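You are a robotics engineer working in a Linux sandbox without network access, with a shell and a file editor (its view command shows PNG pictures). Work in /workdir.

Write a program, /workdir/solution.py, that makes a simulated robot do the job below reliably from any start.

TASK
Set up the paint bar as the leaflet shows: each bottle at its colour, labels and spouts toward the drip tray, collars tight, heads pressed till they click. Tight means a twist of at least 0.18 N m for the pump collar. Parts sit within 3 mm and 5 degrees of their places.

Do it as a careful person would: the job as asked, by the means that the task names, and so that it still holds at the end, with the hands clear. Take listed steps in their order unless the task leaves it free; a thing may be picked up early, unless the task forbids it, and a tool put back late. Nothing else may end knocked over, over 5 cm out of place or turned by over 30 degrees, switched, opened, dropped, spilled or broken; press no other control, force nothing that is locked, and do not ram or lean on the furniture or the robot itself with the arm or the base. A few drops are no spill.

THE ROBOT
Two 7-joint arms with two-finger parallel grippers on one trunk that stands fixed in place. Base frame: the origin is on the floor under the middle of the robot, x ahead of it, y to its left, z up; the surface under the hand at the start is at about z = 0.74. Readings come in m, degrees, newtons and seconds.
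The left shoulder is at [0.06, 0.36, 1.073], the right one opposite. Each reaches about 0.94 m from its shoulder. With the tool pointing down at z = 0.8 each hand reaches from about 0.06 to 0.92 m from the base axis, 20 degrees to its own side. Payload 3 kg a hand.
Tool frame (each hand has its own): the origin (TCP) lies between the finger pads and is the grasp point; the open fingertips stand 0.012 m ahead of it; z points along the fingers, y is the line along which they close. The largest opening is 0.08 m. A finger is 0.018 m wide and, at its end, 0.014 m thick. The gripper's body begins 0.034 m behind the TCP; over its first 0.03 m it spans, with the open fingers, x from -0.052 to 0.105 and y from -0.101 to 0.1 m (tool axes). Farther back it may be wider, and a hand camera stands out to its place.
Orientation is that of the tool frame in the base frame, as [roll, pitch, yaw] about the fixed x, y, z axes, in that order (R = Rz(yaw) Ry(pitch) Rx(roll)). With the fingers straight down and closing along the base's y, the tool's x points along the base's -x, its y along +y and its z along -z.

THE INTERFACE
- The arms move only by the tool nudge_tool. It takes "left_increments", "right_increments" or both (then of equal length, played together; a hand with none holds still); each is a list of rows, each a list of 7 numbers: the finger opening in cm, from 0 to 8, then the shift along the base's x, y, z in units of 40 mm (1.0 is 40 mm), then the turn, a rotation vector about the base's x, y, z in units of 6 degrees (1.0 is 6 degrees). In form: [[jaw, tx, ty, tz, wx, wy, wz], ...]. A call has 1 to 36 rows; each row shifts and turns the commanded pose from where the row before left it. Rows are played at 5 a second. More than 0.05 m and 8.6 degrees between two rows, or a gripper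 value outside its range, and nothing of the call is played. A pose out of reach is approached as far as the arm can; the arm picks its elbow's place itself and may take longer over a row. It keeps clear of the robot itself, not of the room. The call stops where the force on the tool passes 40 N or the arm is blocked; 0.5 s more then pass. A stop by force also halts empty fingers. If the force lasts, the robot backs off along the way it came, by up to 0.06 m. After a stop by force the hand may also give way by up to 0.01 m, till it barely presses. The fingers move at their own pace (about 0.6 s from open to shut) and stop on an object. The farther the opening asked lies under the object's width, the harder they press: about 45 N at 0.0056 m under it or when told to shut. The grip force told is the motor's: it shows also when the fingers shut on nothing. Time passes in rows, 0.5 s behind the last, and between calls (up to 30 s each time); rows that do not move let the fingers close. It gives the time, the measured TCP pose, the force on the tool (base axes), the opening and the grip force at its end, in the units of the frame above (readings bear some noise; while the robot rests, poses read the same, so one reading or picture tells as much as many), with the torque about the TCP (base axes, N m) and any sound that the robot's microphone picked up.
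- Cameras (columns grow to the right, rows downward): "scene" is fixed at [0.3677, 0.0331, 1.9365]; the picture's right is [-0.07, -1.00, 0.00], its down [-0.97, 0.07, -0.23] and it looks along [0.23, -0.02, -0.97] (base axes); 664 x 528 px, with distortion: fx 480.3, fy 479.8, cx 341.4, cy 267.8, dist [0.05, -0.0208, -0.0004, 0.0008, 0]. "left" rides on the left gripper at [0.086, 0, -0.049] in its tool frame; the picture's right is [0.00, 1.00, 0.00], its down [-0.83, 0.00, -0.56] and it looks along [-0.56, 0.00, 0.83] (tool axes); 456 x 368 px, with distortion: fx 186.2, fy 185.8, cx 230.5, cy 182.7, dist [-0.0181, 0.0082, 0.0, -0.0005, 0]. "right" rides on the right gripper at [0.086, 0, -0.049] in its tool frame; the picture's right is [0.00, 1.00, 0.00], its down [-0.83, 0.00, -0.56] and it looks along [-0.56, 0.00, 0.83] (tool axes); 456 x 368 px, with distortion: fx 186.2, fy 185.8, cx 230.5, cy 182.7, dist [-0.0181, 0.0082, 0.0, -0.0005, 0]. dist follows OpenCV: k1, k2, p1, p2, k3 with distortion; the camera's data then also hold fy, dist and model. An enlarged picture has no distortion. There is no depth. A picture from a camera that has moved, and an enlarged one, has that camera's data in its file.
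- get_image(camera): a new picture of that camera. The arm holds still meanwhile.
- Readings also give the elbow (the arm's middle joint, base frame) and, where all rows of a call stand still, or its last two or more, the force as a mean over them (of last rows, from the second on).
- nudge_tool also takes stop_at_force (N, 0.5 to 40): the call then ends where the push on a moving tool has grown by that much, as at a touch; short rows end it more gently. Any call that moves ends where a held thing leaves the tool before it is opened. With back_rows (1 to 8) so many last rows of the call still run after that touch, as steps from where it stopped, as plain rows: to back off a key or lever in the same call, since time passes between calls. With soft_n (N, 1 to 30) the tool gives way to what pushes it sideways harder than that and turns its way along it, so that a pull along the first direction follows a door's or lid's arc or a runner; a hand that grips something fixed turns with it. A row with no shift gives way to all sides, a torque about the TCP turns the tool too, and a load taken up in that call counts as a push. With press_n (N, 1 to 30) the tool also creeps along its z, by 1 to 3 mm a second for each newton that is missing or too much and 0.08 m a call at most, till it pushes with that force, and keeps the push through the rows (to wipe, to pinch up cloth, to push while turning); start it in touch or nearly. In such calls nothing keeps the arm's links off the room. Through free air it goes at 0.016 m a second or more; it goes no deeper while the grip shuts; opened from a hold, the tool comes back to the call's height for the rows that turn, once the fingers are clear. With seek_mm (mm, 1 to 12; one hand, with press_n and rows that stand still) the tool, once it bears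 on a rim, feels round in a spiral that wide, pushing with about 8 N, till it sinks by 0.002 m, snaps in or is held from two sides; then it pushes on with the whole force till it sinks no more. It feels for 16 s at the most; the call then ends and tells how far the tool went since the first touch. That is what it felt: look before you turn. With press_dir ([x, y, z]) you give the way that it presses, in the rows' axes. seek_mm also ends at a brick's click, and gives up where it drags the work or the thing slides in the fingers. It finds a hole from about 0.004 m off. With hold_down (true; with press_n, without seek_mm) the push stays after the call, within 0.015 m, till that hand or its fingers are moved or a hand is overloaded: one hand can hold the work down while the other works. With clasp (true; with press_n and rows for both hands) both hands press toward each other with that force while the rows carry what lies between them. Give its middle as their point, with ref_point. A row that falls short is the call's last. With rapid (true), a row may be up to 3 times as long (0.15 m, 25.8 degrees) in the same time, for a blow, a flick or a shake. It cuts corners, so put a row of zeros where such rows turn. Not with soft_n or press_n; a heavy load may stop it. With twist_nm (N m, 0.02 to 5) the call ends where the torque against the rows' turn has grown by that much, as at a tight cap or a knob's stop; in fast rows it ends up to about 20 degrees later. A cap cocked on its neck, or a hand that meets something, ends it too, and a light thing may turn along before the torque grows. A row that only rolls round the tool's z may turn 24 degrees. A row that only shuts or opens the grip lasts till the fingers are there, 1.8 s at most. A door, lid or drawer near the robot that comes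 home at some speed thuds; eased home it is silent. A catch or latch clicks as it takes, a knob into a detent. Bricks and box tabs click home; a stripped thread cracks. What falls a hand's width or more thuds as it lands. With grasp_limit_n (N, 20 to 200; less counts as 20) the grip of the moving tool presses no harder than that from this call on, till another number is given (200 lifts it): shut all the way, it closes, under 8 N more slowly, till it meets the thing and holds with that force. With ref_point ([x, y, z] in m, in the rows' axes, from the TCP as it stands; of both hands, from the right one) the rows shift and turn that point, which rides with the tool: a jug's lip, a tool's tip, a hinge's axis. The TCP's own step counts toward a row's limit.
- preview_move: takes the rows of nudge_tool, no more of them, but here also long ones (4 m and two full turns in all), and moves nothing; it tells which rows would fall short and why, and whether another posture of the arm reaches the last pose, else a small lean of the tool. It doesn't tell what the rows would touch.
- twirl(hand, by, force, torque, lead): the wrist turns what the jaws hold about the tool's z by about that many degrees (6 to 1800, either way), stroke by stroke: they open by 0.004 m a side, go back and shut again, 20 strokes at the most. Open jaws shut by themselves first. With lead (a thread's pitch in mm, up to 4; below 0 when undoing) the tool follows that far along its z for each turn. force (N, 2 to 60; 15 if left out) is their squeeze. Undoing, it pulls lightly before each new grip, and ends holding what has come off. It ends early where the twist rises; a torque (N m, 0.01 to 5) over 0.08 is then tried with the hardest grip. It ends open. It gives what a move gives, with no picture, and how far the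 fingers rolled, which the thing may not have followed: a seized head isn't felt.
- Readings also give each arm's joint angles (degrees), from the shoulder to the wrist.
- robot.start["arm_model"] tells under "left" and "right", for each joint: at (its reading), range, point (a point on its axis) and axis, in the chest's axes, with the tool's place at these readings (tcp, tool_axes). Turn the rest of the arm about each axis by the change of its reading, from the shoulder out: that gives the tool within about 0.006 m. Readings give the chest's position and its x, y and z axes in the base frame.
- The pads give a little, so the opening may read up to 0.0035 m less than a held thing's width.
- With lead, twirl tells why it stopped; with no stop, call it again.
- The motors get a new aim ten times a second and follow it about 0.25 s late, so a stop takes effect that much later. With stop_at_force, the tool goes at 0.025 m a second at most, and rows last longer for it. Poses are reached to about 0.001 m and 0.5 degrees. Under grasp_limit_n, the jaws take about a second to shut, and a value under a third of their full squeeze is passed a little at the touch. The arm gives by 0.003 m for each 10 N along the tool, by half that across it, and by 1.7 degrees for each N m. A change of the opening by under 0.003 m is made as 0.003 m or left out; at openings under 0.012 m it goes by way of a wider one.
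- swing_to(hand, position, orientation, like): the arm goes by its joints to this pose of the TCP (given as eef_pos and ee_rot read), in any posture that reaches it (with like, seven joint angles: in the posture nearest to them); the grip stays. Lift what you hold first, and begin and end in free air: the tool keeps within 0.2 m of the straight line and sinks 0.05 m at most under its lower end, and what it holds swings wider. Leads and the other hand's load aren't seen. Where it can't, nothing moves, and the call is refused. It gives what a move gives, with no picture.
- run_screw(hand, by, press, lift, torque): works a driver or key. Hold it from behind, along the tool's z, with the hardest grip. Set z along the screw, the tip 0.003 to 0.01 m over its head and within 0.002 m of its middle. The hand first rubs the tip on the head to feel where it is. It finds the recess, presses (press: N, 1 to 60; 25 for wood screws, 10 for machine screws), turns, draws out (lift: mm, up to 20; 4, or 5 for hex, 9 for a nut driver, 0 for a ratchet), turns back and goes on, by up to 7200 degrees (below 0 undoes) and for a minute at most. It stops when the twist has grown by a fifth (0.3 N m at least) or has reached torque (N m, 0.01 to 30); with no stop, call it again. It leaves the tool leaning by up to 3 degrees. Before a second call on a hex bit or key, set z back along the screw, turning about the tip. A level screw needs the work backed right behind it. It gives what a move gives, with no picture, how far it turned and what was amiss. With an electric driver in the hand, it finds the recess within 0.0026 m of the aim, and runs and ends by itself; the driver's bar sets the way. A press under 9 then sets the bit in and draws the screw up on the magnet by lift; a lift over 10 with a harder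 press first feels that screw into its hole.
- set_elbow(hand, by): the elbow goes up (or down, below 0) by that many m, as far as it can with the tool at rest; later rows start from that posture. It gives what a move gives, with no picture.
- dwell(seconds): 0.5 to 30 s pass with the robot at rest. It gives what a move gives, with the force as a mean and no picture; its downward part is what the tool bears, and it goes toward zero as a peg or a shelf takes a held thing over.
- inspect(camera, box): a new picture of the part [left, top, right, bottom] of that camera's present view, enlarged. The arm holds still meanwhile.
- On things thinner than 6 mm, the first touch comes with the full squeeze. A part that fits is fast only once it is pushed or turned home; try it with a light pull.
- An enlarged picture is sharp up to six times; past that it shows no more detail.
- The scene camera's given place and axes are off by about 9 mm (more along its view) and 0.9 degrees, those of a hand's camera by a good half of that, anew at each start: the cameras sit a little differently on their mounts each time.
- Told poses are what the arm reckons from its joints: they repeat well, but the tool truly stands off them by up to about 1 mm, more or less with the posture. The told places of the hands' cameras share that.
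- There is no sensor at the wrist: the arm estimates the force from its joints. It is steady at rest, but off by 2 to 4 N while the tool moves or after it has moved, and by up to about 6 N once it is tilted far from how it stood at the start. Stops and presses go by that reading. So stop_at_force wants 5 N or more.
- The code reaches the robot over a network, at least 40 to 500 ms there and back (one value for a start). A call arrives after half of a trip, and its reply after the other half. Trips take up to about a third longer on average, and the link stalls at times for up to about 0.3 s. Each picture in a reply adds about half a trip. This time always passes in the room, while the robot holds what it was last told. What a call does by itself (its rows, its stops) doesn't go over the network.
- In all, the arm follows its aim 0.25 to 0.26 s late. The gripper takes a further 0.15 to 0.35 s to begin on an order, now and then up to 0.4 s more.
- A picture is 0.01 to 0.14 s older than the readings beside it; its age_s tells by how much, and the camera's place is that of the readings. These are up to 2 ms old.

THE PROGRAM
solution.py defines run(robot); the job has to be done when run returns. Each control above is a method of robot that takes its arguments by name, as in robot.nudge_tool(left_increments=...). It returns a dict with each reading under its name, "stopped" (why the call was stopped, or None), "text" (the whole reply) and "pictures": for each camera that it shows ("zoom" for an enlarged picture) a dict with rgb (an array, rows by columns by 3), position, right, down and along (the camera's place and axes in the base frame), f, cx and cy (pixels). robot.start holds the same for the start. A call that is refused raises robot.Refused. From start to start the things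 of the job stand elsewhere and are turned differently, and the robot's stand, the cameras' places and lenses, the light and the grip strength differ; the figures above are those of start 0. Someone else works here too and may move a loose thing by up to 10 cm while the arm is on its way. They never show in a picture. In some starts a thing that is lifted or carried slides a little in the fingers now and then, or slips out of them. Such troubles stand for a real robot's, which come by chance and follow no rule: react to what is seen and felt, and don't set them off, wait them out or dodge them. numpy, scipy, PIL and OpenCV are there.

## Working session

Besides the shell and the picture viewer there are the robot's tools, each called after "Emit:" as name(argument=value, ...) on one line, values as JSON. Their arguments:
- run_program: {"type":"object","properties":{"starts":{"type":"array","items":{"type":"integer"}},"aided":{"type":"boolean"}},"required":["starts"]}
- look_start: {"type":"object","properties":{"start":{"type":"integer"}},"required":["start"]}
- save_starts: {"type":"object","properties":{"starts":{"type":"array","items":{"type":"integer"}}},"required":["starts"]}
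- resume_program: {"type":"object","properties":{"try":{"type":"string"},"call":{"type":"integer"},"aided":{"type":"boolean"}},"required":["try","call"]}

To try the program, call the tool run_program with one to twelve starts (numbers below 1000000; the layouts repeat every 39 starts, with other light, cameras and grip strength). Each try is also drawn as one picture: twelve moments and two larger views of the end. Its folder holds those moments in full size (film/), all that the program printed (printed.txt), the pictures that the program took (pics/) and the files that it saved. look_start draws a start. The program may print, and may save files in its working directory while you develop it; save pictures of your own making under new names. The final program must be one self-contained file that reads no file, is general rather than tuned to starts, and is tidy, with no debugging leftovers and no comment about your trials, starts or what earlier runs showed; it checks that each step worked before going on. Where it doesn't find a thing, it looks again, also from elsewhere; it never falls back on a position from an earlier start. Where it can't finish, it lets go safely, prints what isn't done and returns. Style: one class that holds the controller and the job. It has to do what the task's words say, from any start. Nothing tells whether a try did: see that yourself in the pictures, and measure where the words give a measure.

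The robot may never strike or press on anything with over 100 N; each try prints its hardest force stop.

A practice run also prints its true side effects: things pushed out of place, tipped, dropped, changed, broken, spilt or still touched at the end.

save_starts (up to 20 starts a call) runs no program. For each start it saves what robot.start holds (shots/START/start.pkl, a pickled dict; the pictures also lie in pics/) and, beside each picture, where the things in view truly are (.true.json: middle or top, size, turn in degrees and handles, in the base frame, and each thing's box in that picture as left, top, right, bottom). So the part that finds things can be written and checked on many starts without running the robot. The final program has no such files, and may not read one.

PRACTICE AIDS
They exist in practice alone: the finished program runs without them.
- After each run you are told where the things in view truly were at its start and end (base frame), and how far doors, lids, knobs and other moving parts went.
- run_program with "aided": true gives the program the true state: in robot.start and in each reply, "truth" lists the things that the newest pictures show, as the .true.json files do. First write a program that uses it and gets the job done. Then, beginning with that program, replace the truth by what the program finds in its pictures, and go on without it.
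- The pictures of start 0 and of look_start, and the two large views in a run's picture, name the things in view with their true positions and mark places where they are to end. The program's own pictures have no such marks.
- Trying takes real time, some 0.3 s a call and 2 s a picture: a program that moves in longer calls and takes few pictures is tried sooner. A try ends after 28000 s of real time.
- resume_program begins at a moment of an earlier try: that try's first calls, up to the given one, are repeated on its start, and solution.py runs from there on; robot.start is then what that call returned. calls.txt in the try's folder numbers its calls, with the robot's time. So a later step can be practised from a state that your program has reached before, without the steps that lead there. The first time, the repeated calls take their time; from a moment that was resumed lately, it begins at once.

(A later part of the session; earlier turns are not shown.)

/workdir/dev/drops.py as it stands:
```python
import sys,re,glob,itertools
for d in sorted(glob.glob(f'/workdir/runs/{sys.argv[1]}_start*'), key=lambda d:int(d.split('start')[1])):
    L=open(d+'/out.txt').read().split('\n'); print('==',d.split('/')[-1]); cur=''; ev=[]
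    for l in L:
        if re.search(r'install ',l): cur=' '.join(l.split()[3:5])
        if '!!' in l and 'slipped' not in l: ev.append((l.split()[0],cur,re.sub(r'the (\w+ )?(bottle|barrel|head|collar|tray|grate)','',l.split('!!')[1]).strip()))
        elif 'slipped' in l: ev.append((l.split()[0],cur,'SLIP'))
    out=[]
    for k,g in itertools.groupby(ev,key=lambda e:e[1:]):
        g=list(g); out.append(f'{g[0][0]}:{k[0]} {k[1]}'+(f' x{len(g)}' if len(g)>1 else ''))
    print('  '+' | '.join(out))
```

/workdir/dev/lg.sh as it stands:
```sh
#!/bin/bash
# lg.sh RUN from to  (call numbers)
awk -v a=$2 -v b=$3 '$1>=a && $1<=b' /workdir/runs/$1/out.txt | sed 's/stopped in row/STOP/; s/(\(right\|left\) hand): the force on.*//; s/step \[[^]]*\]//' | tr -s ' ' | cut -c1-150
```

```bash
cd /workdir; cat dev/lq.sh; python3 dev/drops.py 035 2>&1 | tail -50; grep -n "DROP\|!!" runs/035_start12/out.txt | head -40
```

```text
#!/bin/bash
# lq.sh RUN from to [minq]: log without survey fits, weak fits and small moves
dev/lg.sh $1 $2 $3 | grep -v "joints\| n8 \|swing_to" | awk -v m=${4:-0.6} '{ if ($0 ~ /fit#/) { match($0,/q [0-9.]+/); q=substr($0,RSTART+2,RLENGTH-2); if (q+0>m && $1!=last) {print; last=$1} } else if ($3!="." || $0 ~ /STOP|heard|SHORT/) print }' | cut -c1-145
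== 035_start2
  209:yellow bottle5 SLIP | 411:barrel11 SLIP | 564:barrel12 SLIP | 923:collar10 SLIP | 965:collar10 has moved | 1196:head15 SLIP | 1348:head16 SLIP | 1464:head16 undone []
== 035_start7
  74:tray3 SLIP | 115:tray3 the hand was stopped above its goal | 205:grate4 SLIP x2 | 358:yellow bottle5 SLIP | 525:green bottle7 SLIP | 621:barrel11 SLIP | 755:barrel13 SLIP x3 | 1309:collar10 SLIP | 1487:head14 SLIP | 1630:head15 SLIP | 1768:head16 SLIP | 1828:head16 must first be laid down where there is more room | 1953:head16 undone []
== 035_start11
  129:tray3 SLIP | 172:tray3 the hand was stopped above its goal | 302:yellow bottle5 SLIP | 471:barrel11 SLIP | 618:barrel12 SLIP | 1107:collar10 SLIP | 1320:head15 SLIP | 1450:head16 SLIP | 1581:head16 undone []
== 035_start12
  106:grate4 SLIP | 259:green bottle7 SLIP | 359:barrel11 SLIP | 429:barrel12 SLIP | 651:collar9 SLIP | 1006:head15 SLIP | 1138:head15 can't be found x6 | 1813:head16 SLIP | 2055:head15 can't be found x6 | 2819:head15 has moved | 2822:head15 undone ['head15']
== 035_start17
  125:tray3 SLIP | 302:blue bottle6 SLIP | 449:barrel11 SLIP | 574:barrel13 SLIP | 843:collar9 SLIP | 1137:head14 SLIP x3 | 1458:head14 doesn't sit right | 1545:head16 SLIP x2 | 1670:head16 must first be laid down where there is more room | 1786:head16 undone []
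78:104   232    DROP grate row 17
80:106   240    !! the grate has slipped out of the fingers
230:257   609    DROP green bottle row 6
232:259   615    !! the green bottle has slipped out of the fingers
343:357   853    DROP barrel row 14
344:359   860    !! the barrel has slipped out of the fingers
393:427  1013    DROP barrel row 18
395:429  1021    !! the barrel has slipped out of the fingers
529:649  1487    DROP collar row 4
531:651  1493    !! the collar has slipped out of the fingers
740:1004  2203    DROP head row 16
742:1006  2210    !! the head has slipped out of the fingers
882:1138  2847    !! the head can't be found
1023:1269  3511    !! the head can't be found
1164:1397  4167    !! the head can't be found
1305:1526  4825    !! the head can't be found
1446:1660  5501    !! the head can't be found
1587:1791  6166    !! the head can't be found
1602:1811  6241    DROP head row 15
1604:1813  6249    !! the head has slipped out of the fingers
1880:2055  7189    !! the head can't be found
2020:2187  7864    !! the head can't be found
2160:2319  8531    !! the head can't be found
2301:2449  9201    !! the head can't be found
2441:2579  9874    !! the head can't be found
2581:2709 10549    !! the head can't be found
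2678:2819 10993    !! the head has moved
2679:2822 11002  !! undone ['head15']
```

```bash
cd /workdir; sed -n 460,900p dev/p2_job.py
```

```text
        radius = np.linalg.norm(points - middle, axis=1).max()
        points = points[::len(points) // 40 + 1]
        blockers = [(inverse(self.where(other)), SOLIDS[other.kind]) for other in self.others(thing, self.leaflet)
                    if np.linalg.norm(self.where(other)[:2, 3] - middle[:2]) < 230]
        floor, sheet, options = self.safe_height() + 2, carry(self.where(self.leaflet), surface("leaflet")), []
        mount, roll = self.mounts[hand], self.posture(hand, self.tool(hand))[2]
        for heading, lean, aside in itertools.product(range(0, 360, 20), (0, 15, 30), sideways):
            ray = aimed((0, 0, 0), heading, slant + lean)[:3, 2]
            tool = aimed((0, 0, 0), heading, lean)
            tool[:3, 3] = middle - max(150, 2 * radius) * ray + aside * tool[:3, 1] - carry(tool, mount[:3, 3])
            tool = shift(*(-ray * max(0, floor - self.underside(hand, tool)) / -ray[2])) @ tool
            cost = float(self.strain(hand, tool)) + lean / 10
            if np.isfinite(cost) and min(room_for(tool, 80, sheet)) > 25:
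                eye = (tool @ mount)[:3, 3]
                blocked = np.any([hidden(carry(back, points), carry(back, eye), solids) for back, solids in blockers]
                                 + [np.zeros(len(points), bool)], axis=0)
                cost += 10 * blocked.mean() + abs(self.posture(hand, tool)[2] - roll) / 150
                cost += 0 if liked is None else abs(wrap(heading - liked)) / 15
                options.append((cost, heading, aside, tool))
        if not options:
            raise RuntimeError(f"the {hand} camera can't get a view of the {thing.name}")
        chosen, apart = [], min(90, 300 / count)
        for number in range(count):
            aside = sideways[number % len(sideways)]
            chosen.append(min(options, key=lambda option: option[0] + 9 * (option[2] != aside)
                              + sum(8 * max(0, 1 - abs(wrap(option[1] - other[1])) / apart) for other in chosen)))
        return sorted((option[3] for option in chosen), key=lambda tool: self.posture(hand, tool)[2])

    def look_at(self, hand, thing, count, margin=14.0, **wishes):
        self.use(hand)
        shots = []
        for tool in self.vantages(hand, thing, count, **wishes):
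            self.travel(hand, tool, opening=None if self.held(hand) else 80)
            shots.append(self.shoot(hand, [thing], margin))
        return shots

    def rests(self, thing, views, radius):
        """For each way in which a loose part may lie near its place, the pose that meets most edges."""
        middle = carry(self.where(thing), middle_of(thing.kind))
        heights = {TABLE}
        for other in self.others(thing, self.leaflet):
            below = carry(inverse(self.where(other)), middle)[:2]
            heights |= {round(self.where(other)[2, 3] + high[2]) for is_round, low, high in SOLIDS[other.kind]
                        if np.all((low[:2] - 20 < below) & (below < high[:2] + 20)) and not is_round}
        yaws = np.arange(0, 360, 300 / extent_of(thing.kind))
        return [search_edges(thing.kind, [resting(thing.kind, turn(z=yaw) @ attitude, (*middle[:2], z))
                                          for yaw in yaws for z in heights], views, radius)
                for attitude in RESTS[thing.kind]]

    def paints_at(self, points, shots):
        """How much the shots show of each paint at the points."""
        evidence = np.zeros(len(PAINTS))
        for shot in shots:
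            shares = colour_shares(shot, self.camera(shot))
            pixels = project(shot, carry(inverse(self.camera(shot)), points))[None]
            evidence += [sample(shares[paint], pixels).mean() for paint in PAINTS]
        return evidence

    def likelihood(self, thing, found, shots):
        """How well a loose part's pose is borne out; 0 inside what it rests on, or where another part is."""
        def sunk_into(other):
            core = [(False, low + (4, 4, 4 if low[2] > 3 else -50), high - 4) for _, low, high in SOLIDS[other.kind]]
            return not gap_to(carry(inverse(self.where(other)), points), core)

        points, middle = carry(found.pose, surface(thing.kind)), carry(found.pose, middle_of(thing.kind))
        grounds = [self.stand, self.board] + [self.grate] * (self.grate.done and thing is not self.grate)
        taken = any(np.linalg.norm((carry(self.where(other), middle_of(other.kind)) - middle)[:2]) < 15
                    for other in self.others(thing, self.stand, self.board)
                    if (other.base is None or other.kind == thing.kind) and not other.lost)
        if taken or points[:, 2].min() < TABLE - 7 or any(map(sunk_into, grounds)):
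            return 0.0
        body = carry(found.pose, ring(16, 36, 8)[0][0])
        if thing.paint and self.paints_at(body, shots)[PAINTS.index(thing.paint)] < 0.5:
            return 0.0
        return found.share + found.weakest - tilt_of(found.pose) / (450 if thing.kind == "tray" else 1200)

    def fit(self, thing, shots, radius, yaws=(0,), needed=SEEN):
        """Looks for the thing's outline within radius of where it should be, and takes what it finds.

        Returns how well it matches, or 0 if it isn't there.
        """
        views, pose = self.views(thing, shots), self.where(thing)
        anyhow = thing.base is None and (thing.fell or thing.kind == "collar")
        spread, windows, plane = FLAT, (5, 4, 3, 2, 2), (X, Y)
        if anyhow or thing.base in tuple(HANDS):
            spread, windows, plane = FREE, (8, 6) + windows, shots[-1].tool[:3, :2].T
        elif thing.base is None:
            spread, pose = (5, 5, 0.3, 0.05, 0.05, 5), shift(z=TABLE - pose[2, 3]) @ pose
        elif thing.kind in ("barrel", "head"):
            spread = (5, 5, 2 if thing.kind == "head" and thing.base is not self.board else 0.4, 1, 1, 5)
        starts = [pose]
        if thing.base and thing.kind in ("tray", "grate") and spread is FLAT:
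            level = self.goal(thing.seat, min(thing.seat.turns, key=lambda yaw: self.turned(thing, yaw)))
            spread, high = (1.5, 1.5, 0.3, 0.1, 0.1, 0.7), thing.seat.entry
            starts = [level @ shift(2 * end, 0, abs(end) * high / 2) @ turn(y=-0.27 * end * high) for end in (0, -1, 1)]
        elif radius and anyhow:
            starts += self.rests(thing, views, radius)
        elif radius:
            slides = 2 * radius * np.arange(-3, 4) if thing.kind in ("tray", "grate") and not thing.base else (0,)
            poses = [spun(pose @ shift(x), yaw) for x in slides for yaw in yaws]
            rough = search_edges(thing.kind, poses, views, radius, plane)
            starts += [rough, search_edges(thing.kind, [spun(rough, yaw / 4) for yaw in yaws], views, 4, plane)]
        fits = [fit_edges(thing.kind, start, views, spread, windows) for start in starts]
        if anyhow and thing.kind == "tray":
            fits += [fit_edges("tray", found.pose @ shift(z=16) @ turn(x=180), views, spread, (2, 2)) for found in fits]
        merits = [self.likelihood(thing, found, shots) if anyhow else found.share for found in fits]
        found = fits[np.argmax(merits)]
        if found.share < needed or found.weakest < needed - 0.1 or not max(merits):
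            return 0.0
        self.set_where(thing, found.pose)
        thing.shots = shots
        return found.share + found.weakest

    def measure(self, hand, thing, radius=12, needed=SEEN, **wishes):
        """Finds the thing near where it should be, in new pictures if it lay off their middle."""
        yaws = {"barrel": (0,), "collar": (0,), "head": range(-180, 180, 4)}.get(thing.kind, NEARBY_YAWS)
        for _ in range(3):
            before = self.where(thing)
            if not self.fit(thing, self.look_at(hand, thing, 3 if thing.fell else 2, **wishes), radius, yaws, needed):
                break
            if np.linalg.norm((self.where(thing) - before) @ [*middle_of(thing.kind), 1]) < 12:
                return True
        return False

    def locate(self, hand, thing):
        """Measures the thing from close by, looking over the whole table again if it isn't there."""
        for _ in range(2):
            if self.measure(hand, thing):
                return
            self.survey()
        if not self.measure(hand, thing, 16, slant=32):
            raise RuntimeError(f"the {thing.name} can't be found")

    def still_there(self, hand, thing):
        """Takes one more picture of the thing.  False if that shows it gone; else it adds to the measure."""
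        shot, before = self.shoot(hand, [thing], 8), self.where(thing)
        for windows in ((3, 2), (8, 6, 4, 3, 2)):
            found = fit_edges(thing.kind, before, self.views(thing, [shot]), (1, 1, 0.3, 0.3, 0.3, 1), windows)
            if found.share > SEEN and found.weakest > UNSURE - 0.05:
                self.fit(thing, thing.shots + [shot], 0)
                return True
        return found.share == 0 and found.weakest == UNSURE

    def survey(self, refine=True, without=None):
        """Looks over the whole table with both cameras and finds all that lies loose on it."""
        shots = []
        for hand, side in HANDS.items():
            if self.held(hand) is None:
                self.use(hand)
                for x, y, heading in ((470, 420, 0), (470, 100, 0), (700, 100, 80), (700, 440, -80)):
                    self.travel(hand, aimed((x, side * y, TABLE + 370), side * heading), opening=80)
                    shots.append(self.shoot(hand))
                self.park(hand)
        for shot in shots:
            shot.shares = colour_shares(shot, self.camera(shot))
        loose = [thing for thing in self.things if thing.base is None and thing is not without
                 and (thing.pose is None or thing.kind == "collar" or not self.fit(thing, shots, 8))]
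        for sort in dict.fromkeys((thing.kind, thing.paint) for thing in loose):
            alike = [thing for thing in loose if (thing.kind, thing.paint) == sort]
            for thing, pose in zip(alike, self.spots(alike[0], shots, 0.35)):
                thing.pose = pose
        for thing in loose:
            if thing.pose is None:
                raise RuntimeError(f"the {thing.name} is nowhere to be seen")
        if refine:
            self.refine(shots)
        return shots

    def spots(self, thing, shots, least, near=None):
        """Upright poses at the best matches of the thing's colours; near is where it is likeliest."""
        yaws = {"tray": range(0, 180, 4), "grate": range(0, 180, 4), "stand": range(0, 360, 6),
                "board": range(0, 360, 6), "leaflet": range(0, 360, 6)}.get(thing.kind, (0,))
        score, places, best_yaws = find_pattern(colour_pattern(thing.kind, thing.paint), shots,
                                                list(map(self.camera, shots)), ((240, 1020), (-640, 680)), yaws)
        if near is not None:
            score *= 0.5 + 0.5 * np.exp(-np.linalg.norm(places - near[:2], axis=2) / 250)
        while score.max() > least:
            peak = np.unravel_index(score.argmax(), score.shape)
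            yield shift(*places[peak], TABLE) @ turn(z=best_yaws[peak])
            score[np.linalg.norm(places - places[peak], axis=2) < max(32, 0.6 * extent_of(thing.kind))] = -1

    def hunt(self, thing):
        """Finds a part that has fallen or been moved: on a seat close by, else wherever its colours show."""
        last, kept = self.where(thing), (thing.base, thing.pose)
        places = [kept] if thing.base else []
        for seat in (thing.origin, thing.seat) if thing.kind in ("barrel", "collar", "head") else ():
            if (seat and seat.base and seat.base is not thing.base
                    and (seat.base is self.board or np.linalg.norm((self.goal(seat) - last)[:2, 3]) < 30)):
                places.append((seat.base, shift(z=seat.rest) @ seat.pose))
        thing.base = thing.pose = None
        try:
            shots = self.survey(without=thing)
            for thing.base, thing.pose in places:
                if self.measure(self.nearest_hand(thing), thing, needed=RECOGNISED):
                    return
            for shot in shots:
                clear = np.ones(shot.free.shape, np.uint8)
                for other in self.others(thing, self.stand, self.board, self.tray, self.grate):
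                    blot(clear, shot, inverse(self.camera(shot)) @ self.where(other), SOLIDS[other.kind], 3)
                shot.shares = {name: share * clear for name, share in shot.shares.items()}
            thing.base, thing.fell = None, True
            likely = [*itertools.islice(self.spots(thing, shots, 0.12, last[:3, 3]), 5), last]
            on_stand = [self.where(self.stand) @ shift(x, y) for y in (RECESS_Y, 15) for x in (-84, -28, 28, 84)]
            if not (self.search_at(thing, likely) or self.search_at(thing, on_stand)):
                raise RuntimeError(f"the {thing.name} can't be found")
        except RuntimeError:
            thing.base, thing.pose = kept
            raise

    def search_at(self, thing, spots):
        """Looks closely at spots where a part may lie, and takes the best sighting.  False if there is none."""
        extent, sightings = extent_of(thing.kind), []
        for spot in spots:
            thing.pose = resting(thing.kind, RESTS[thing.kind][-1], (*spot[:2, 3], TABLE))
            close = self.look_at(self.nearest_hand(thing), thing, 3, 15 + 0.6 * extent, slant=28)
            sightings.append((self.fit(thing, close, 18 + extent / 8, needed=RECOGNISED), thing.pose))
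            if sightings[-1][0] > BEYOND_DOUBT:
                break
        match, thing.pose = max(sightings, key=lambda sighting: sighting[0])
        return match > 0

    def refine(self, shots):
        for thing in self.things:
            if thing.base is None and thing.pose is not None and thing.kind != "collar":
                yaws = range(0, 90, 6) if thing.kind == "bottle" else NEARBY_YAWS
                self.fit(thing, shots, 70 if thing is self.leaflet else 16, yaws)

    def calibrate(self, hand):
        """Finds how the camera sits on the hand, from views of the stand from many sides."""
        shots = self.look_at(hand, self.stand, 6, margin=25, sideways=(-60, 60))
        views, pose = self.views(self.stand, shots), self.where(self.stand)
        pose[2, 3] = TABLE
        pose = search_edges("stand", [spun(pose, yaw) for yaw in NEARBY_YAWS], views, 16)
        found = fit_edges("stand", pose, views, (20, 20, 0.01, 0.01, 0.01, 5),
                          (16, 14, 12, 10, 8, 6, 5, 4, 3, 2, 2), [6, 6, 6, 0.7, 0.7, 0.7])
        if found.weakest < 0.6:
            raise RuntimeError("the stand isn't where it was seen")
        self.stand.pose, self.mounts[hand], self.slack[hand] = found.pose, self.mounts[hand] @ found.mount, 1.5
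        return shots

    def read_strips(self, shots):
        """Where the pocket of each colour is."""
        strips = [carry(self.where(self.stand), line((x - 18, 3, 42), (x + 18, 3, 42), 9)[0]) for x in POCKETS]
        evidence = np.transpose([self.paints_at(strip, shots) for strip in strips])
        order = max(itertools.permutations(range(3)), key=lambda order: evidence[range(3), order].sum())
        if evidence[range(3), order].min() < 1:
            raise RuntimeError("the colours on the stand can't be read")
        return [POCKETS[column] for column in order]

    def label_turn(self, bottle, shots):
        """By how much the bottle's frame must be turned for its front to be the label; None if not seen yet.

        The label is told by its print: the other faces are smooth.
        """
        area = np.array(list(itertools.product(range(-12, 13, 3), [-24.3], range(46, 77, 3))))
        details = {}
        for quarter, (shot, camera, blockers) in itertools.product(range(0, 360, 90), self.views(bottle, shots)):
            face = self.where(bottle) @ turn(z=quarter)
            points, eye = carry(face, area), camera[:3, 3]
            pixels = project(shot, carry(inverse(camera), points))[None]
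            seen = sample(shot.free, pixels)[0] > 0.99
            for place, solids in blockers:
                seen &= ~hidden(carry(inverse(place), points), carry(inverse(place), eye), solids, -2)
            whiteness = np.where(seen, np.log(sample(shot.image, pixels)[0].min(1) + 60), np.nan)
            bends = np.abs(np.diff(whiteness.reshape(9, -1), 2))
            if unit(eye - points.mean(0)) @ face[:3, 1] < -0.2 and np.isfinite(bends).sum() > 30:
                details.setdefault(quarter, []).append(np.nanmean(bends))
        labels = [quarter for quarter, values in details.items() if np.median(values) > 0.085]
        labels = labels or [quarter for quarter in range(0, 360, 90) if quarter not in details]
        return labels[0] if len(labels) == 1 else None

    def find_label(self, hand, bottle):
        """Turns the bottle's frame so that its front is the label.  False if that can't be made out."""
        shots = list(bottle.shots)
        for count in (0, 3, 5):
            shots += self.look_at(hand, bottle, count, slant=40) if count else []
            quarter = self.label_turn(bottle, shots)
            if quarter is not None:
                bottle.pose = bottle.pose @ turn(z=quarter)
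                return True
        return False

    # ------------------------------------------------------------------------ planning

    def assign_seats(self, pockets):
        self.tray.seat = make_seat(self.stand, shift(0, RECESS_Y, 10), (0, 180), 6, leeway=4)
        self.grate.seat = make_seat(self.tray, shift(z=3), (0, 180), 13, leeway=7)
        for x, bottle, barrel, collar, head in zip(pockets, self.bottles, self.barrels, self.collars, self.heads):
            bottle.seat = make_seat(self.stand, shift(x, POCKET_Y, 12), (0,), 30, leeway=15)
            barrel.seat = make_seat(bottle, shift(z=112), ALL_ROUND, 85, leeway=15)
            collar.seat = make_seat(barrel, shift(z=-12), ALL_ROUND, 52, 7.5)
            head.seat = make_seat(barrel, shift(z=27.5), (0,), 12.5, 9)

    def goal(self, seat, yaw=0.0):
        """Where a part is to end: upright, and turned like the stand (the grate like its tray)."""
        if seat.base in (None, self.board):
            return self.frame(seat.base) @ seat.pose
        like = self.tray if seat.base is self.tray else self.stand
        return shift(*(self.where(seat.base) @ seat.pose)[:3, 3]) @ turn(z=yaw_of(self.where(like)) + yaw)

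    def turned(self, thing, yaw):
        """By how much the thing is turned from its goal."""
        return abs(wrap(yaw_of(self.where(thing)) - yaw_of(self.goal(thing.seat, yaw))))

    def plans(self, thing, seat, hands=HANDS, grips=None, handed=False):
        """Hands, grips and final turns with which the thing can be taken and put on its seat, handy ones first.

        A thing that is handed over needn't be reached where it lies.
        """
        grips = grips or make_grips(thing.kind)
        holds = np.array([grip.pose for grip in grips])
        goals = np.array([shift(z=seat.rest) @ self.goal(seat, yaw) for yaw in seat.turns])
        picks, places = self.where(thing) @ holds, goals[None] @ holds[:, None]
        lifted, hovering = shift(z=self.lift_for(thing)) @ picks, shift(z=seat.entry - seat.rest + 20) @ places
        options = []
        for hand in hands:
            costs = np.maximum(self.strain(hand, places), self.strain(hand, hovering))
            costs += np.array([grip.cost for grip in grips])[:, None]
            if not handed:
                costs += np.maximum(self.strain(hand, picks), self.strain(hand, lifted))[:, None]
                costs += np.abs(self.posture(hand, picks)[2][:, None] - self.posture(hand, places)[2]) / 200
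            options += [(costs[index], hand, index) for index in zip(*np.nonzero(np.isfinite(costs)))]
        obstacles = self.obstacles(thing)

        @functools.lru_cache(None)
        def crowding(number, place=None):
            if handed and place is None:
                return 0.0
            tool, opening = picks[number] if place is None else places[number, place], grips[number].opening
            stages = [(0, opening), (30, opening)] + [(0, opening / 2), (0, 0)] * (place is None and thing.base is None)
            body, fingers = np.min([room_for(shift(z=z) @ tool, wide, obstacles) for z, wide in stages], axis=0)
            if body <= 4 or fingers <= 0.5:
                return np.inf
            failed = sum(np.all(np.abs(difference(tool, miss)) < (8, 8, 8, 25, 25, 25)) for miss in thing.misses)
            return (max(0, 22 - body) / 7) ** 2 + (max(0, 5 - fingers) / 3) ** 2 + 8 * failed

        for cost, hand, (number, place) in sorted(options):
            if np.isfinite(crowding(number)) and np.isfinite(crowding(number, place)):
                yield SimpleNamespace(cost=cost + crowding(number) + crowding(number, place), hand=hand,
                                      grip=grips[number], yaw=seat.turns[place])

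    def plan(self, thing, seat, *options, among=13, **more):
        """The best of the first plans, or None."""
        plans = itertools.islice(self.plans(thing, seat, *options, **more), among)
        return min(plans, key=lambda plan: plan.cost, default=None)

    def plan_pass(self, thing, seat):
        """The plans of the hand that picks a fallen thing up and of the hand that takes it from there.

        The second is None if the thing had better be laid down elsewhere first; both if it can't be taken.
        """
        lying, grips = make_seat(None, self.where(thing)), make_grips(thing.kind)
        pinches = make_pinches(thing.kind, lying.pose)
        grab = self.plan(thing, lying, grips=pinches + make_grabs(thing.kind, lying.pose), among=300)
        best = grab.cost + 25 if grab else np.inf, grab, None
        firsts = itertools.islice(self.plans(thing, lying, grips=pinches) if pinches else [], 300)
        for number, first in enumerate(sorted(firsts, key=lambda plan: plan.cost)):
            if first.cost > best[0] or number > (40 if best[2] else 120):
                break
            beside, takers = grips_beside(first.grip, grips), [hand for hand in HANDS if hand != first.hand]
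            second = self.plan(thing, seat, takers, beside, handed=True) if beside else None
            if second and first.cost + second.cost < best[0]:
                best = first.cost + second.cost, first, second
        return best[1:]

    @staticmethod
    def lift_for(thing):
        return 105 if thing.kind == "barrel" else 36

    def trouble_at(self, place):
        """How awkward the whole job would be with the stand at that place."""
        kept = [(thing.base, thing.pose) for thing in self.things]
        self.stand.pose, total = place, 0.0
        for thing in self.parts:
            if not thing.done:
                plan = self.plan(thing, thing.seat)
                total += plan.cost if plan else 60
                thing.base, thing.pose = thing.seat.base, thing.seat.pose
        for thing, (base, pose) in zip(self.things, kept):
            thing.base, thing.pose = base, pose
        return total

    def stand_gaps(self, places):
        """How far the stand would stay from all other things at each of the places."""
        obstacles = self.obstacles(*(thing for thing in self.things if self.root(thing) is self.stand))
        obstacles = np.unique(np.rint(obstacles[:, :2] / 6) * 6, axis=0)
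        gaps = (np.maximum(np.abs((obstacles - place[:2, 3]) @ place[:2, :2]) - (118, 70), 0) for place in places)
        return [np.sqrt((gap ** 2).sum(1).min()) for gap in gaps]

    def stand_places(self):
        """Free places for the stand that both arms reach, the likeliest first."""
        start, tools = self.where(self.stand), np.array([aimed((x, POCKET_Y, 190), 0) for x in POCKETS])
        places = [shift(x, y, TABLE) @ turn(z=yaw_of(start) + yaw)
                  for x, y, yaw in itertools.product(range(440, 781, 20), range(-200, 201, 20), range(-90, 91, 15))]
        ranked = []
        halfway = [nudged(start, difference(place, start) / 2) for place in places]
        for place, gap, passage in zip(places, self.stand_gaps(places), self.stand_gaps(halfway)):
            reach, step = max(self.posture(hand, place @ tools)[0].max() for hand in HANDS), difference(place, start)
            if reach < 700 and gap > 12:
                effort = np.linalg.norm(step[:2]) / 60 + abs(step[5]) / 25 + 5 * (passage < 10)
                ranked.append((effort + (max(0, reach - 650) / 12) ** 2 + (max(0, 60 - gap) / 12) ** 2, effort, place))
        chosen, alike = [], (45, 45, 1, 1, 1, 25)
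        for _, effort, place in sorted(ranked, key=lambda item: item[0]):
            if len(chosen) < 5 and all(np.any(np.abs(difference(place, other)) > alike) for _, other in chosen):
                chosen.append((effort, place))
        return chosen

    # ------------------------------------------------------------------------ taking and putting

    def close_on(self, thing, plan, offset):
        """Goes in to the grip from that offset and shuts the fingers."""
        hand, grip = plan.hand, plan.grip
        target = self.where(thing) @ grip.pose
        self.settle(hand, shift(*offset) @ target)
        if self.lower(hand, target, 5) and (self.tool(hand) - target)[:3, 3] @ unit(offset) > 2:
            raise RuntimeError(f"the fingers met something on their way to the {thing.name}")
        self.settle(hand, target)
        self.set_jaws(hand, 0)
        if not grip.least < self.width(hand) < grip.width + 2.5:
            raise RuntimeError(f"the fingers missed the {thing.name}")
        self.rebase(thing, hand)
        thing.width, thing.as_taken = min(self.width(hand), grip.least + 4), thing.pose

    def take(self, thing, plan):
        """Looks once more from above the grip, far enough ahead to see a tray's end, and takes the thing."""
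        target = self.where(thing) @ plan.grip.pose
        up = unit(UP - target[:3, 1] * target[2, 1])
        clear = carry(self.where(thing), surface(thing.kind))[:, 2].max() - target[2, 3] + 18
        ahead = 36 * unit(target[:3, 0] * (1, 1, 0)) if thing.kind == "tray" else 0
        self.travel(plan.hand, shift(*((clear + 25) * up + ahead)) @ target, opening=plan.grip.opening)
        thing.lost = True
        if not self.still_there(plan.hand, thing):
            raise RuntimeError(f"the {thing.name} has moved")
        base, pose = thing.base, thing.pose
        thing.misses.append(target)
        self.close_on(thing, plan, clear * up)
        thing.misses.pop()
        thing.origin, thing.lost = make_seat(base, pose, entry=self.lift_for(thing) - 20), False

    def draw_out(self, hand):
        """Draws a held thing out from under whatever overhangs it."""
```

View /workdir/runs/035_start12/film.png

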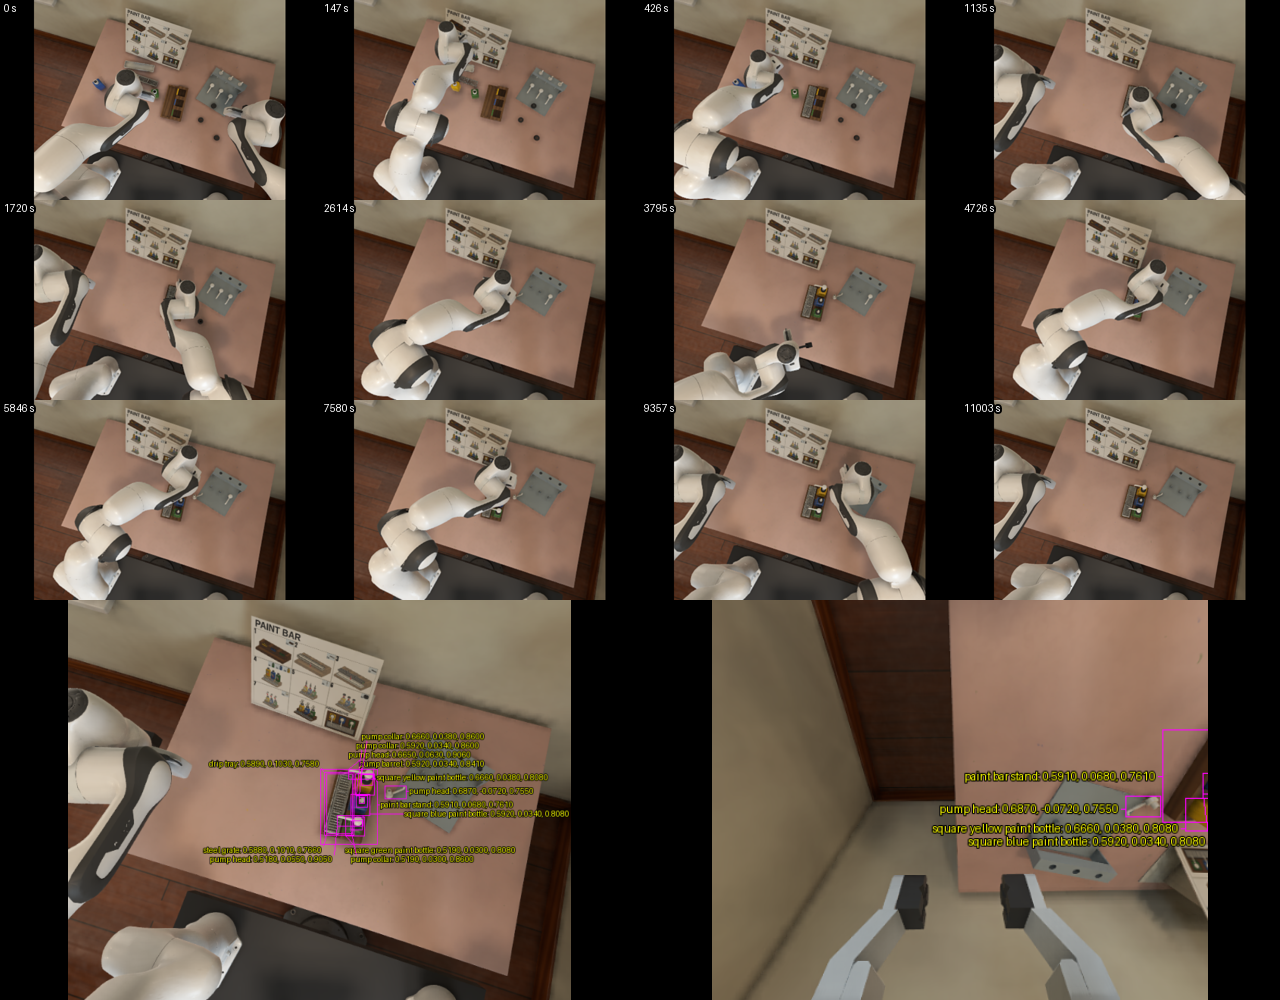

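```bash
cd /workdir; sed -n 900,1319p dev/p2_job.py
```

```text
        """Draws a held thing out from under whatever overhangs it."""
        def bumps(step):
            aside = shift(*step) @ start
            way = self.route(hand, start, aside, 8) + self.route(hand, aside, shift(z=64) @ aside, 8)
            cost = np.linalg.norm(step) / 50 + self.strain(hand, aside)
            return cost + (self.room_along(hand, way) < 2).sum() if cost < 20 else np.inf

        start = shift(z=7) @ self.tool(hand)
        if bumps(0 * UP) > self.strain(hand, start):
            step = min([0 * UP, *np.vstack([ring(far, 0, 12)[0][0] for far in (20, 45, 80)])], key=bumps)
            if self.lower(hand, start) or self.lower(hand, shift(*step) @ start, 5, 10):
                print("the way out isn't free")

    def meet(self, thing, first, second):
        """Brings the hand that holds the thing and the hand that is to take it face to face."""
        giving, taking = first.grip.pose[:3, 2], second.grip.pose[:3, 2]
        facing = np.eye(4)
        facing[:3, :3] = Rotation.align_vectors([-HANDS[first.hand] * Y, -UP],
                                                [giving - taking, giving + taking - 0.05 * first.grip.pose[:3, 0]],
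                                                [100, 1])[0].as_matrix()
        for pitch in (-20, 15, -50, 45):
            pose = shift(520, 0, TABLE + 370) @ turn(y=pitch) @ facing
            goals = {first.hand: pose @ first.grip.pose, second.hand: pose @ second.grip.pose @ shift(z=-70)}
            if all(self.swing(hand, shift(y=130 * HANDS[hand]) @ goal) for hand, goal in goals.items()):
                for hand, goal in goals.items():
                    self.move(hand, goal, 25)
                return
        raise RuntimeError("the hands can't meet")

    def pass_over(self, thing, first, second):
        """Passes a pinched thing to the other hand, which takes it in its usual grip."""
        taker = second.hand
        for hand in HANDS:
            self.park(hand)
        self.set_jaws(taker, second.grip.opening)
        try:
            self.meet(thing, first, second)
            shots = []
            for stage in APPROACH[:2]:
                self.move(taker, self.where(thing) @ second.grip.pose @ stage, 15)
                shots.append(self.shoot(taker, [thing], 16))
            expected, sightings = self.where(thing), []
            for drop, way in [(0, UP), *itertools.product((8, 16, 24), (-UP, self.tool(first.hand)[:3, 2]))]:
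                self.set_where(thing, shift(*(drop * way)) @ expected)
                sightings.append((self.fit(thing, shots, 8) * (1 - drop / 200), thing.pose))
            match, thing.pose = max(sightings, key=lambda sighting: sighting[0])
            if not match:
                raise RuntimeError(f"the {thing.name} can't be made out in the other hand")
            tool = self.where(thing) @ second.grip.pose
            self.move(taker, tool @ shift(z=-45), 10)
            self.close_on(thing, second, -30 * tool[:3, 2])
            thing.origin = None
        finally:
            for hand in sorted(HANDS, key=lambda hand: self.held(hand) is not None):
                if self.held(hand) is None:
                    self.set_jaws(hand, min(80, self.width(hand) + 16))
                    self.move(hand, self.tool(hand) @ shift(z=-70), 10)
                self.move(hand, shift(y=90 * HANDS[hand]) @ self.tool(hand), 25)
                self.swing(hand, PARKING[hand])
                self.park(hand)

    def check_hold(self, hand, thing, shot):
        """Measures how the thing lies between the fingers, in which it may have slid down or turned."""
        views, pose, tool = self.views(thing, [shot]), self.where(thing), self.tool(hand)
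        level, windows = shift(*tool[:3, 3]) @ turn(z=heading_of(tool)), (8, 6, 4, 3, 2, 2)
        depth = carry(pose, surface(thing.kind))[:, 2].max() - lowest(tool, gripper_solids(0))
        spins, play = ((0, -4, 4, -8, 8), 2) if thing.kind in ("bottle", "head") else ((0,), 0.7)
        best = fit_edges(thing.kind, pose, views, (0.7, 0.5, 0.5, 1, 1, 0.7), windows, frame=tool)
        nod, tips = (3, (-6, 6, -12, 12)) if thing.kind in ("grate", "collar", "head") else (1, ())
        for pitches in ((0,), tips):
            for drop, pitch, spin in itertools.product(np.arange(0, min(depth - 1, 28), 3), pitches, spins):
                guess = shift(z=-drop) @ level @ turn(y=pitch) @ inverse(level) @ pose @ turn(z=spin)
                found = fit_edges(thing.kind, guess, views, (0.7, 0.5, 2, 1, nod, play), windows, frame=level)
                found.share -= 0.04 + (drop + abs(pitch) + abs(spin)) / 120
                best = max(best, found, key=lambda found: found.share)
            if best.share > 0.72:
                break
        if best.share < 0.35:
            raise RuntimeError(f"the {thing.name} has shifted in the fingers")
        self.set_where(thing, best.pose)

    def put(self, thing, seat, hand, yaw=0.0):
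        """Carries the thing over its seat, looks at both, and lowers it until it rests."""
        def tool_for(height):
            return shift(z=height) @ self.goal(seat, yaw) @ inverse(thing.pose)

        self.clicked = False
        for attempt in range(4):
            if attempt and seat.base:
                self.locate(hand, self.root(seat.base))
                self.locate(hand, seat.base)
            self.travel(hand, tool_for(seat.entry + 20))
            self.check_hold(hand, thing, self.shoot(hand, [thing], 12))
            if seat.base and not self.still_there(hand, self.root(seat.base)):
                continue
            if seat.base and seat.base.base:
                self.still_there(hand, seat.base)
            self.settle(hand, tool_for(seat.entry + 4))
            if thing.kind == "head" and seat.base:
                arrived = self.slip_on(hand, tool_for(seat.entry), 20 if seat is thing.seat else 8)
            else:
                arrived = self.sink(hand, thing, seat, tool_for(seat.rest))
            if arrived:
                return self.rebase(thing, seat.base)
            self.move(hand, tool_for(seat.entry + 20), 8)
        raise RuntimeError(f"the {thing.name} doesn't go into its place")

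    def sink(self, hand, thing, seat, goal):
        """Lowers the thing until it touches, rubbing it off a rim of the stand if need be.  True if it is in."""
        def touches():
            near = shift(z=3) @ goal
            return (self.tool(hand)[2, 3] > near[2, 3] and self.lower(hand, near)) or self.lower(hand, bottom, 1.5)

        def caught():
            return self.tool(hand)[2, 3] - goal[2, 3] > seat.leeway

        bottom = shift(z=-8 - max(0, (self.tool(hand) @ thing.as_taken - self.where(thing))[2, 3])) @ goal
        touched = touches()
        if touched and seat.base is self.stand and (thing is self.tray or caught()):
            here = shift(z=-3) @ self.where(thing)
            poses = [here @ shift(x, y) @ turn(z=yaw) for x, y, yaw in [(0, 0, 0), *RUBS[thing.kind], (0, 0, 0)]]
            self.drive(hand, [pose @ inverse(thing.pose) for pose in poses for _ in range(2)])
            self.move(hand, shift(z=2) @ self.tool(hand), 3)
            touched = touches()
        return touched and not caught()

    def slip_on(self, hand, entry, force):
        """Tries spots round the stem until the head sinks onto it, and presses it on.  True if it is on."""
        for offset in PECKS:
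            self.settle(hand, shift(*offset) @ shift(z=4) @ entry)
            self.lower(hand, shift(*offset) @ shift(z=-6) @ entry, 1.5)
            if not self.press(hand, 8):
                return False
            if self.tool(hand)[2, 3] < entry[2, 3] - 3.2:
                return self.press(hand, force)
            self.move(hand, shift(z=9) @ self.tool(hand), 5)
        return False

    def press(self, hand, force):
        """Presses straight down until it clicks or pushes with that force.  False if it meets nothing."""
        floor = self.tool(hand)[2, 3] - 18
        for _ in range(24):
            if self.clicked or self.reading[hand + "_wrist_force"][2] > force:
                return True
            if self.tool(hand)[2, 3] < floor:
                break
            if not self.drive(hand, [shift(z=-2) @ self.tool(hand)]):
                return True
        return False

    def release(self, hand, opening):
        self.set_jaws(hand, opening)
        self.rise(hand, 50)

    def make_room(self, thing):
        """Lifts a head that is next to the thing off its peg, to be laid down elsewhere."""
        for head in self.heads:
            gap = gap_to(carry(inverse(self.where(head)) @ self.where(thing), surface(thing.kind)), SOLIDS["head"])
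            if head.base is self.board and head is not thing and gap < 40:
                hand = self.nearest_hand(head)
                self.locate(hand, head)
                plan = self.plan(head, make_seat(None, self.where(head)), [hand])
                if plan:
                    self.take(head, plan)
                    head.origin = None
                    return self.rise(hand, self.lift_for(head), 6)

    def bring(self, thing, seat, hand):
        """Takes the thing, with the help of the other hand if it lies badly, and leaves it on its seat."""
        plan = first = self.plan(thing, seat, [hand]) or self.plan(thing, seat)
        if plan is None:
            first, plan = self.plan_pass(thing, seat)
        if first is None:
            self.make_room(thing)
            raise RuntimeError(f"there is no room to take the {thing.name}")
        if plan and plan.hand != hand:
            self.locate(plan.hand, seat.base)
        if first.hand != hand:
            self.locate(first.hand, thing)
        self.use(first.hand)
        self.take(thing, first)
        if thing.origin.base is None and thing.fell:
            self.draw_out(first.hand)
        self.rise(first.hand, self.lift_for(thing), 6)
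        if plan is None:
            thing.origin = None
            raise RuntimeError(f"the {thing.name} must first be laid down where there is more room")
        if first is not plan:
            self.pass_over(thing, first, plan)
        self.put(thing, seat, plan.hand, plan.yaw)
        thing.fast, thing.twists = thing.kind == "head" and self.clicked, []
        self.release(plan.hand, plan.grip.opening)
        return plan.hand

    def turn_head(self, hand, head):
        """Turns a head that is on its stem until its spout points at the tray."""
        plan = self.plan(head, head.seat, [hand])
        if plan is None:
            raise RuntimeError("there is no way to turn the head")
        self.take(head, plan)
        angle = wrap(yaw_of(self.goal(head.seat)) - yaw_of(self.where(head)))
        turns = [spun(self.where(head), step) for step in np.linspace(0, angle, 2 + int(abs(angle) / 4))]
        head.origin = None
        self.drive(hand, [pose @ inverse(head.pose) for pose in turns])
        self.rebase(head, head.seat.base)
        self.release(hand, plan.grip.opening)

    def upright_hand(self, hand, point):
        """This hand if it can stand straight above the point, else the other."""
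        def reaches(hand):
            return np.isfinite(self.strain(hand, aimed(point, self.posture(hand, aimed(point, 0))[1])))

        return hand if reaches(hand) else max(HANDS, key=reaches)

    def press_home(self, hand, head):
        """Presses on the head's cap with the shut fingers until it clicks."""
        point = self.where(head)[:3, 3] + 50 * UP
        hand = self.upright_hand(hand, point)
        start = aimed(point, self.posture(hand, aimed(point, 0))[1])
        self.use(hand)
        self.travel(hand, shift(z=8) @ start, opening=0)
        self.settle(hand, start)
        self.clicked = False
        self.lower(hand, shift(z=-22) @ start, 2)
        self.press(hand, 36)
        head.fast = self.clicked
        self.rise(hand, 60)

    def tighten(self, hand, collar):
        """Screws the collar down stroke by stroke, until the twist has risen and stays up.

        The squeeze is limited, so that the fingers slip on a tight collar and spare its thread.
        """
        self.rebase(collar, collar.seat.base)
        centre, twists = self.where(collar.base)[:3, 3] + 11 * UP, collar.twists
        middle = self.posture(hand, aimed(centre, 0))[1]
        for _ in range(6):
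            to_go = PITCH * max(0, THREAD - 24 * len(twists)) / 360
            start = aimed(centre + to_go * UP, middle + 144)
            self.travel(hand, shift(z=30) @ start, opening=48)
            self.settle(hand, shift(z=20) @ start)
            self.move(hand, start, 5)
            self.settle(hand, start)
            self.set_jaws(hand, 0, squeeze=35)
            if abs(self.width(hand) - 34) > 3:
                raise RuntimeError("the collar isn't between the fingers")
            for angle in range(24, 289, 24):
                if not self.move(hand, shift(z=-min(to_go, PITCH * angle / 360)) @ start @ turn(z=angle), 5):
                    raise RuntimeError("the hand was stopped while turning the collar")
                twists.append(self.reading[hand + "_ft_torque"][2])
                collar.fast = 24 * len(twists) > THREAD + 60 and np.mean(twists[-4:]) - np.median(twists[:30]) > TIGHT
                if collar.fast:
                    self.drive(hand, [self.tool(hand) @ turn(z=-3)])
                    return self.release(hand, 48)
            self.set_jaws(hand, 48)
        raise RuntimeError("the collar doesn't get tight")

    def sits(self, thing):
        """Whether the thing was last seen where it is to end."""
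        miss = difference(self.where(thing), self.goal(thing.seat))
        play = 3.5 if thing.fast else 2.5
        return (np.linalg.norm(miss[:2]) < play and abs(miss[2]) < 2 and tilt_of(self.where(thing)) < 3
                and (thing.seat.turns == ALL_ROUND or min(self.turned(thing, yaw) for yaw in thing.seat.turns) < 3.5))

    def check_seat(self, hand, thing):
        pose, front = self.where(thing), yaw_of(self.where(self.stand)) + 90
        self.set_where(thing, shift(*(self.goal(thing.seat) - pose)[:3, 3]) @ pose)
        wishes = {"liked": front, "slant": 35} if thing.kind == "bottle" else {"slant": 26}
        seen = self.measure(hand, thing, 4, **wishes)
        if not (seen and (thing.kind != "bottle" or self.find_label(hand, thing)) and self.sits(thing)):
            raise RuntimeError(f"the {thing.name} doesn't sit right")

    def install(self, thing):
        """Brings the thing from wherever it is to its seat, makes it fast and checks it."""
        seat = thing.seat
        if thing.lost:
            self.hunt(thing)
        self.place_stand()
        plan = self.plan(thing, seat)
        hand = plan.hand if plan else self.nearest_hand(thing)
        if thing.base is not seat.base:
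            self.locate(hand, seat.base)
        thing.lost = not (self.measure(hand, thing) or self.measure(hand, thing, 16, slant=32))
        if thing.lost:
            raise RuntimeError(f"the {thing.name} isn't where it was")
        oriented = thing.kind != "bottle" or self.find_label(hand, thing)
        fastened, miss = thing.kind in ("collar", "head"), difference(self.where(thing), self.goal(seat))
        if oriented and self.sits(thing) and (thing.fast or not fastened):
            return self.rebase(thing, seat.base)
        if not (fastened and np.linalg.norm(miss[:2]) < 6 and -4 < miss[2] < seat.rest + 4):
            hand = self.bring(thing, seat, hand)
        elif thing.kind == "head" and self.turned(thing, 0) > 2.5:
            self.turn_head(hand, thing)
        if thing.kind == "collar":
            self.tighten(hand, thing)
        elif thing.kind == "head" and not thing.fast:
            self.press_home(hand, thing)
        self.check_seat(hand, thing)

    def set_down(self, hand, thing):
        """Puts a held thing back where it came from, or else lowers it onto a free spot of the table."""
        try:
            if thing.origin:
                return self.put(thing, thing.origin, hand)
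        except RuntimeError as trouble:
            print(trouble)
        if self.held(hand):
            obstacles, tool = self.obstacles(), self.tool(hand)
            height = tool[2, 3] + TABLE - self.underside(hand, tool)
            goals = [shift(x, y, height) @ turn(z=yaw) @ shift(*-tool[:3, 3]) @ tool for x, y, yaw
                     in itertools.product(range(420, 741, 40), range(-480, 481, 40), (0, 90, -90, 180))]
            goal = min(goals, key=lambda goal: 8 * self.strain(hand, goal) + np.linalg.norm((goal - tool)[:2, 3]) / 40
                       - min(170, np.linalg.norm(obstacles[:, :2] - goal[:2, 3], axis=1).min()))
            self.travel(hand, shift(z=25) @ goal)
            self.lower(hand, shift(z=-4) @ goal)
            self.rebase(thing, None)
            thing.lost = thing.fell = True

    def let_go(self):
        """Leaves both hands empty and clear."""
        for hand in HANDS:
            thing = self.held(hand)
            if thing:
                self.set_down(hand, thing)
            if thing or self.underside(hand, self.tool(hand)) < self.safe_height() - 10:
                self.release(hand, min(80, max(self.openings[hand], self.width(hand) + 14)))

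    def persist(self, step, *arguments):
        """Does a step; after a mishap it lets go and begins the step again.  False if it never works."""
        for _ in range(7):
            try:
                self.let_go()
                step(*arguments)
                return True
            except (RuntimeError, self.robot.Refused) as trouble:
                print(trouble)
        return False

    # ------------------------------------------------------------------------ the job

    def look_round(self):
        """Finds everything, and how the cameras sit on the hands."""
        shots = self.survey(refine=False)
        for hand in HANDS:
            close = self.calibrate(hand)
        self.assign_seats(self.read_strips(close))
        self.refine(shots)

    def shift_stand(self, plan, place, lift):
        hand = plan.hand
        self.locate(hand, self.stand)
        self.take(self.stand, plan)
        goal = place @ inverse(self.stand.pose)
        try:
            if lift:
                self.rise(hand, lift, 3)
                self.travel(hand, shift(z=lift) @ goal, height=TABLE + lift)
            else:
                self.move(hand, goal, 8)
        finally:
            if lift and self.held(hand):
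                self.lower(hand, shift(z=TABLE - 1 - self.where(self.stand)[2, 3]) @ self.tool(hand), 2, 14)
            self.rebase(self.stand, None)
            self.stand.pose[2, 3] = TABLE
        self.release(hand, plan.grip.opening)
        self.locate(hand, self.stand)

    def drag_stand(self, place):
        """Pulls a stand that can't be taken by its middle toward the place.  False if there is no way."""
        def left_to_go(step):
            return np.linalg.norm((start - place)[:2, 3] + step)

        start, grips = self.where(self.stand), make_grips("stand", DRAG_GRIPS)
        for step in sorted(itertools.product(range(-180, 181, 20), repeat=2), key=left_to_go):
            way = [shift(*np.multiply(step, part)) @ start for part in np.linspace(0.2, 1, 5)]
            if left_to_go(step) < left_to_go((0, 0)) and min(self.stand_gaps(way)) > 12:
                plan = self.plan(self.stand, make_seat(None, way[-1]), grips=grips)
                if plan:
                    self.shift_stand(plan, way[-1], 0)
                    return True
        return False

    def place_stand(self):
        """Brings the stand to where both arms can work on it, unless it is there."""
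        if np.linalg.norm((self.stand.pose - self.stand_place)[:2, 3]) < 20:
            return
        for _ in range(4):
            options = [(self.trouble_at(self.stand.pose), None, None)]
            for effort, place in self.stand_places():
                plan = self.plan(self.stand, make_seat(None, place))
                options.append((self.trouble_at(place) + effort + 6 + (plan.cost if plan else 25), place, plan))
            _, place, plan = min(options, key=lambda option: option[0])
            if plan:
                self.shift_stand(plan, place, 12)
                for hand in HANDS:
                    self.calibrate(hand)
            if plan or place is None or not self.drag_stand(place):
                break
        self.stand_place = self.stand.pose

    def withdraw(self):
        for hand in HANDS:
            self.park(hand)

    def run(self):
        """Each step's parts get a second turn: one may have been in another's way, and heads turn easily."""
        if self.persist(self.look_round):
            for parts in self.steps:
                for thing in parts * 2:
                    if not thing.done or thing.kind == "head":
                        thing.done = self.persist(self.install, thing)
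                if not all(thing.done for thing in parts):
                    break
        self.persist(self.withdraw)
        undone = [thing.name for thing in self.parts if not thing.done]
        print("Not in place: " + ", ".join(undone) if undone else "The paint bar is set up.")


def run(robot):
    PaintBar(robot).run()
```

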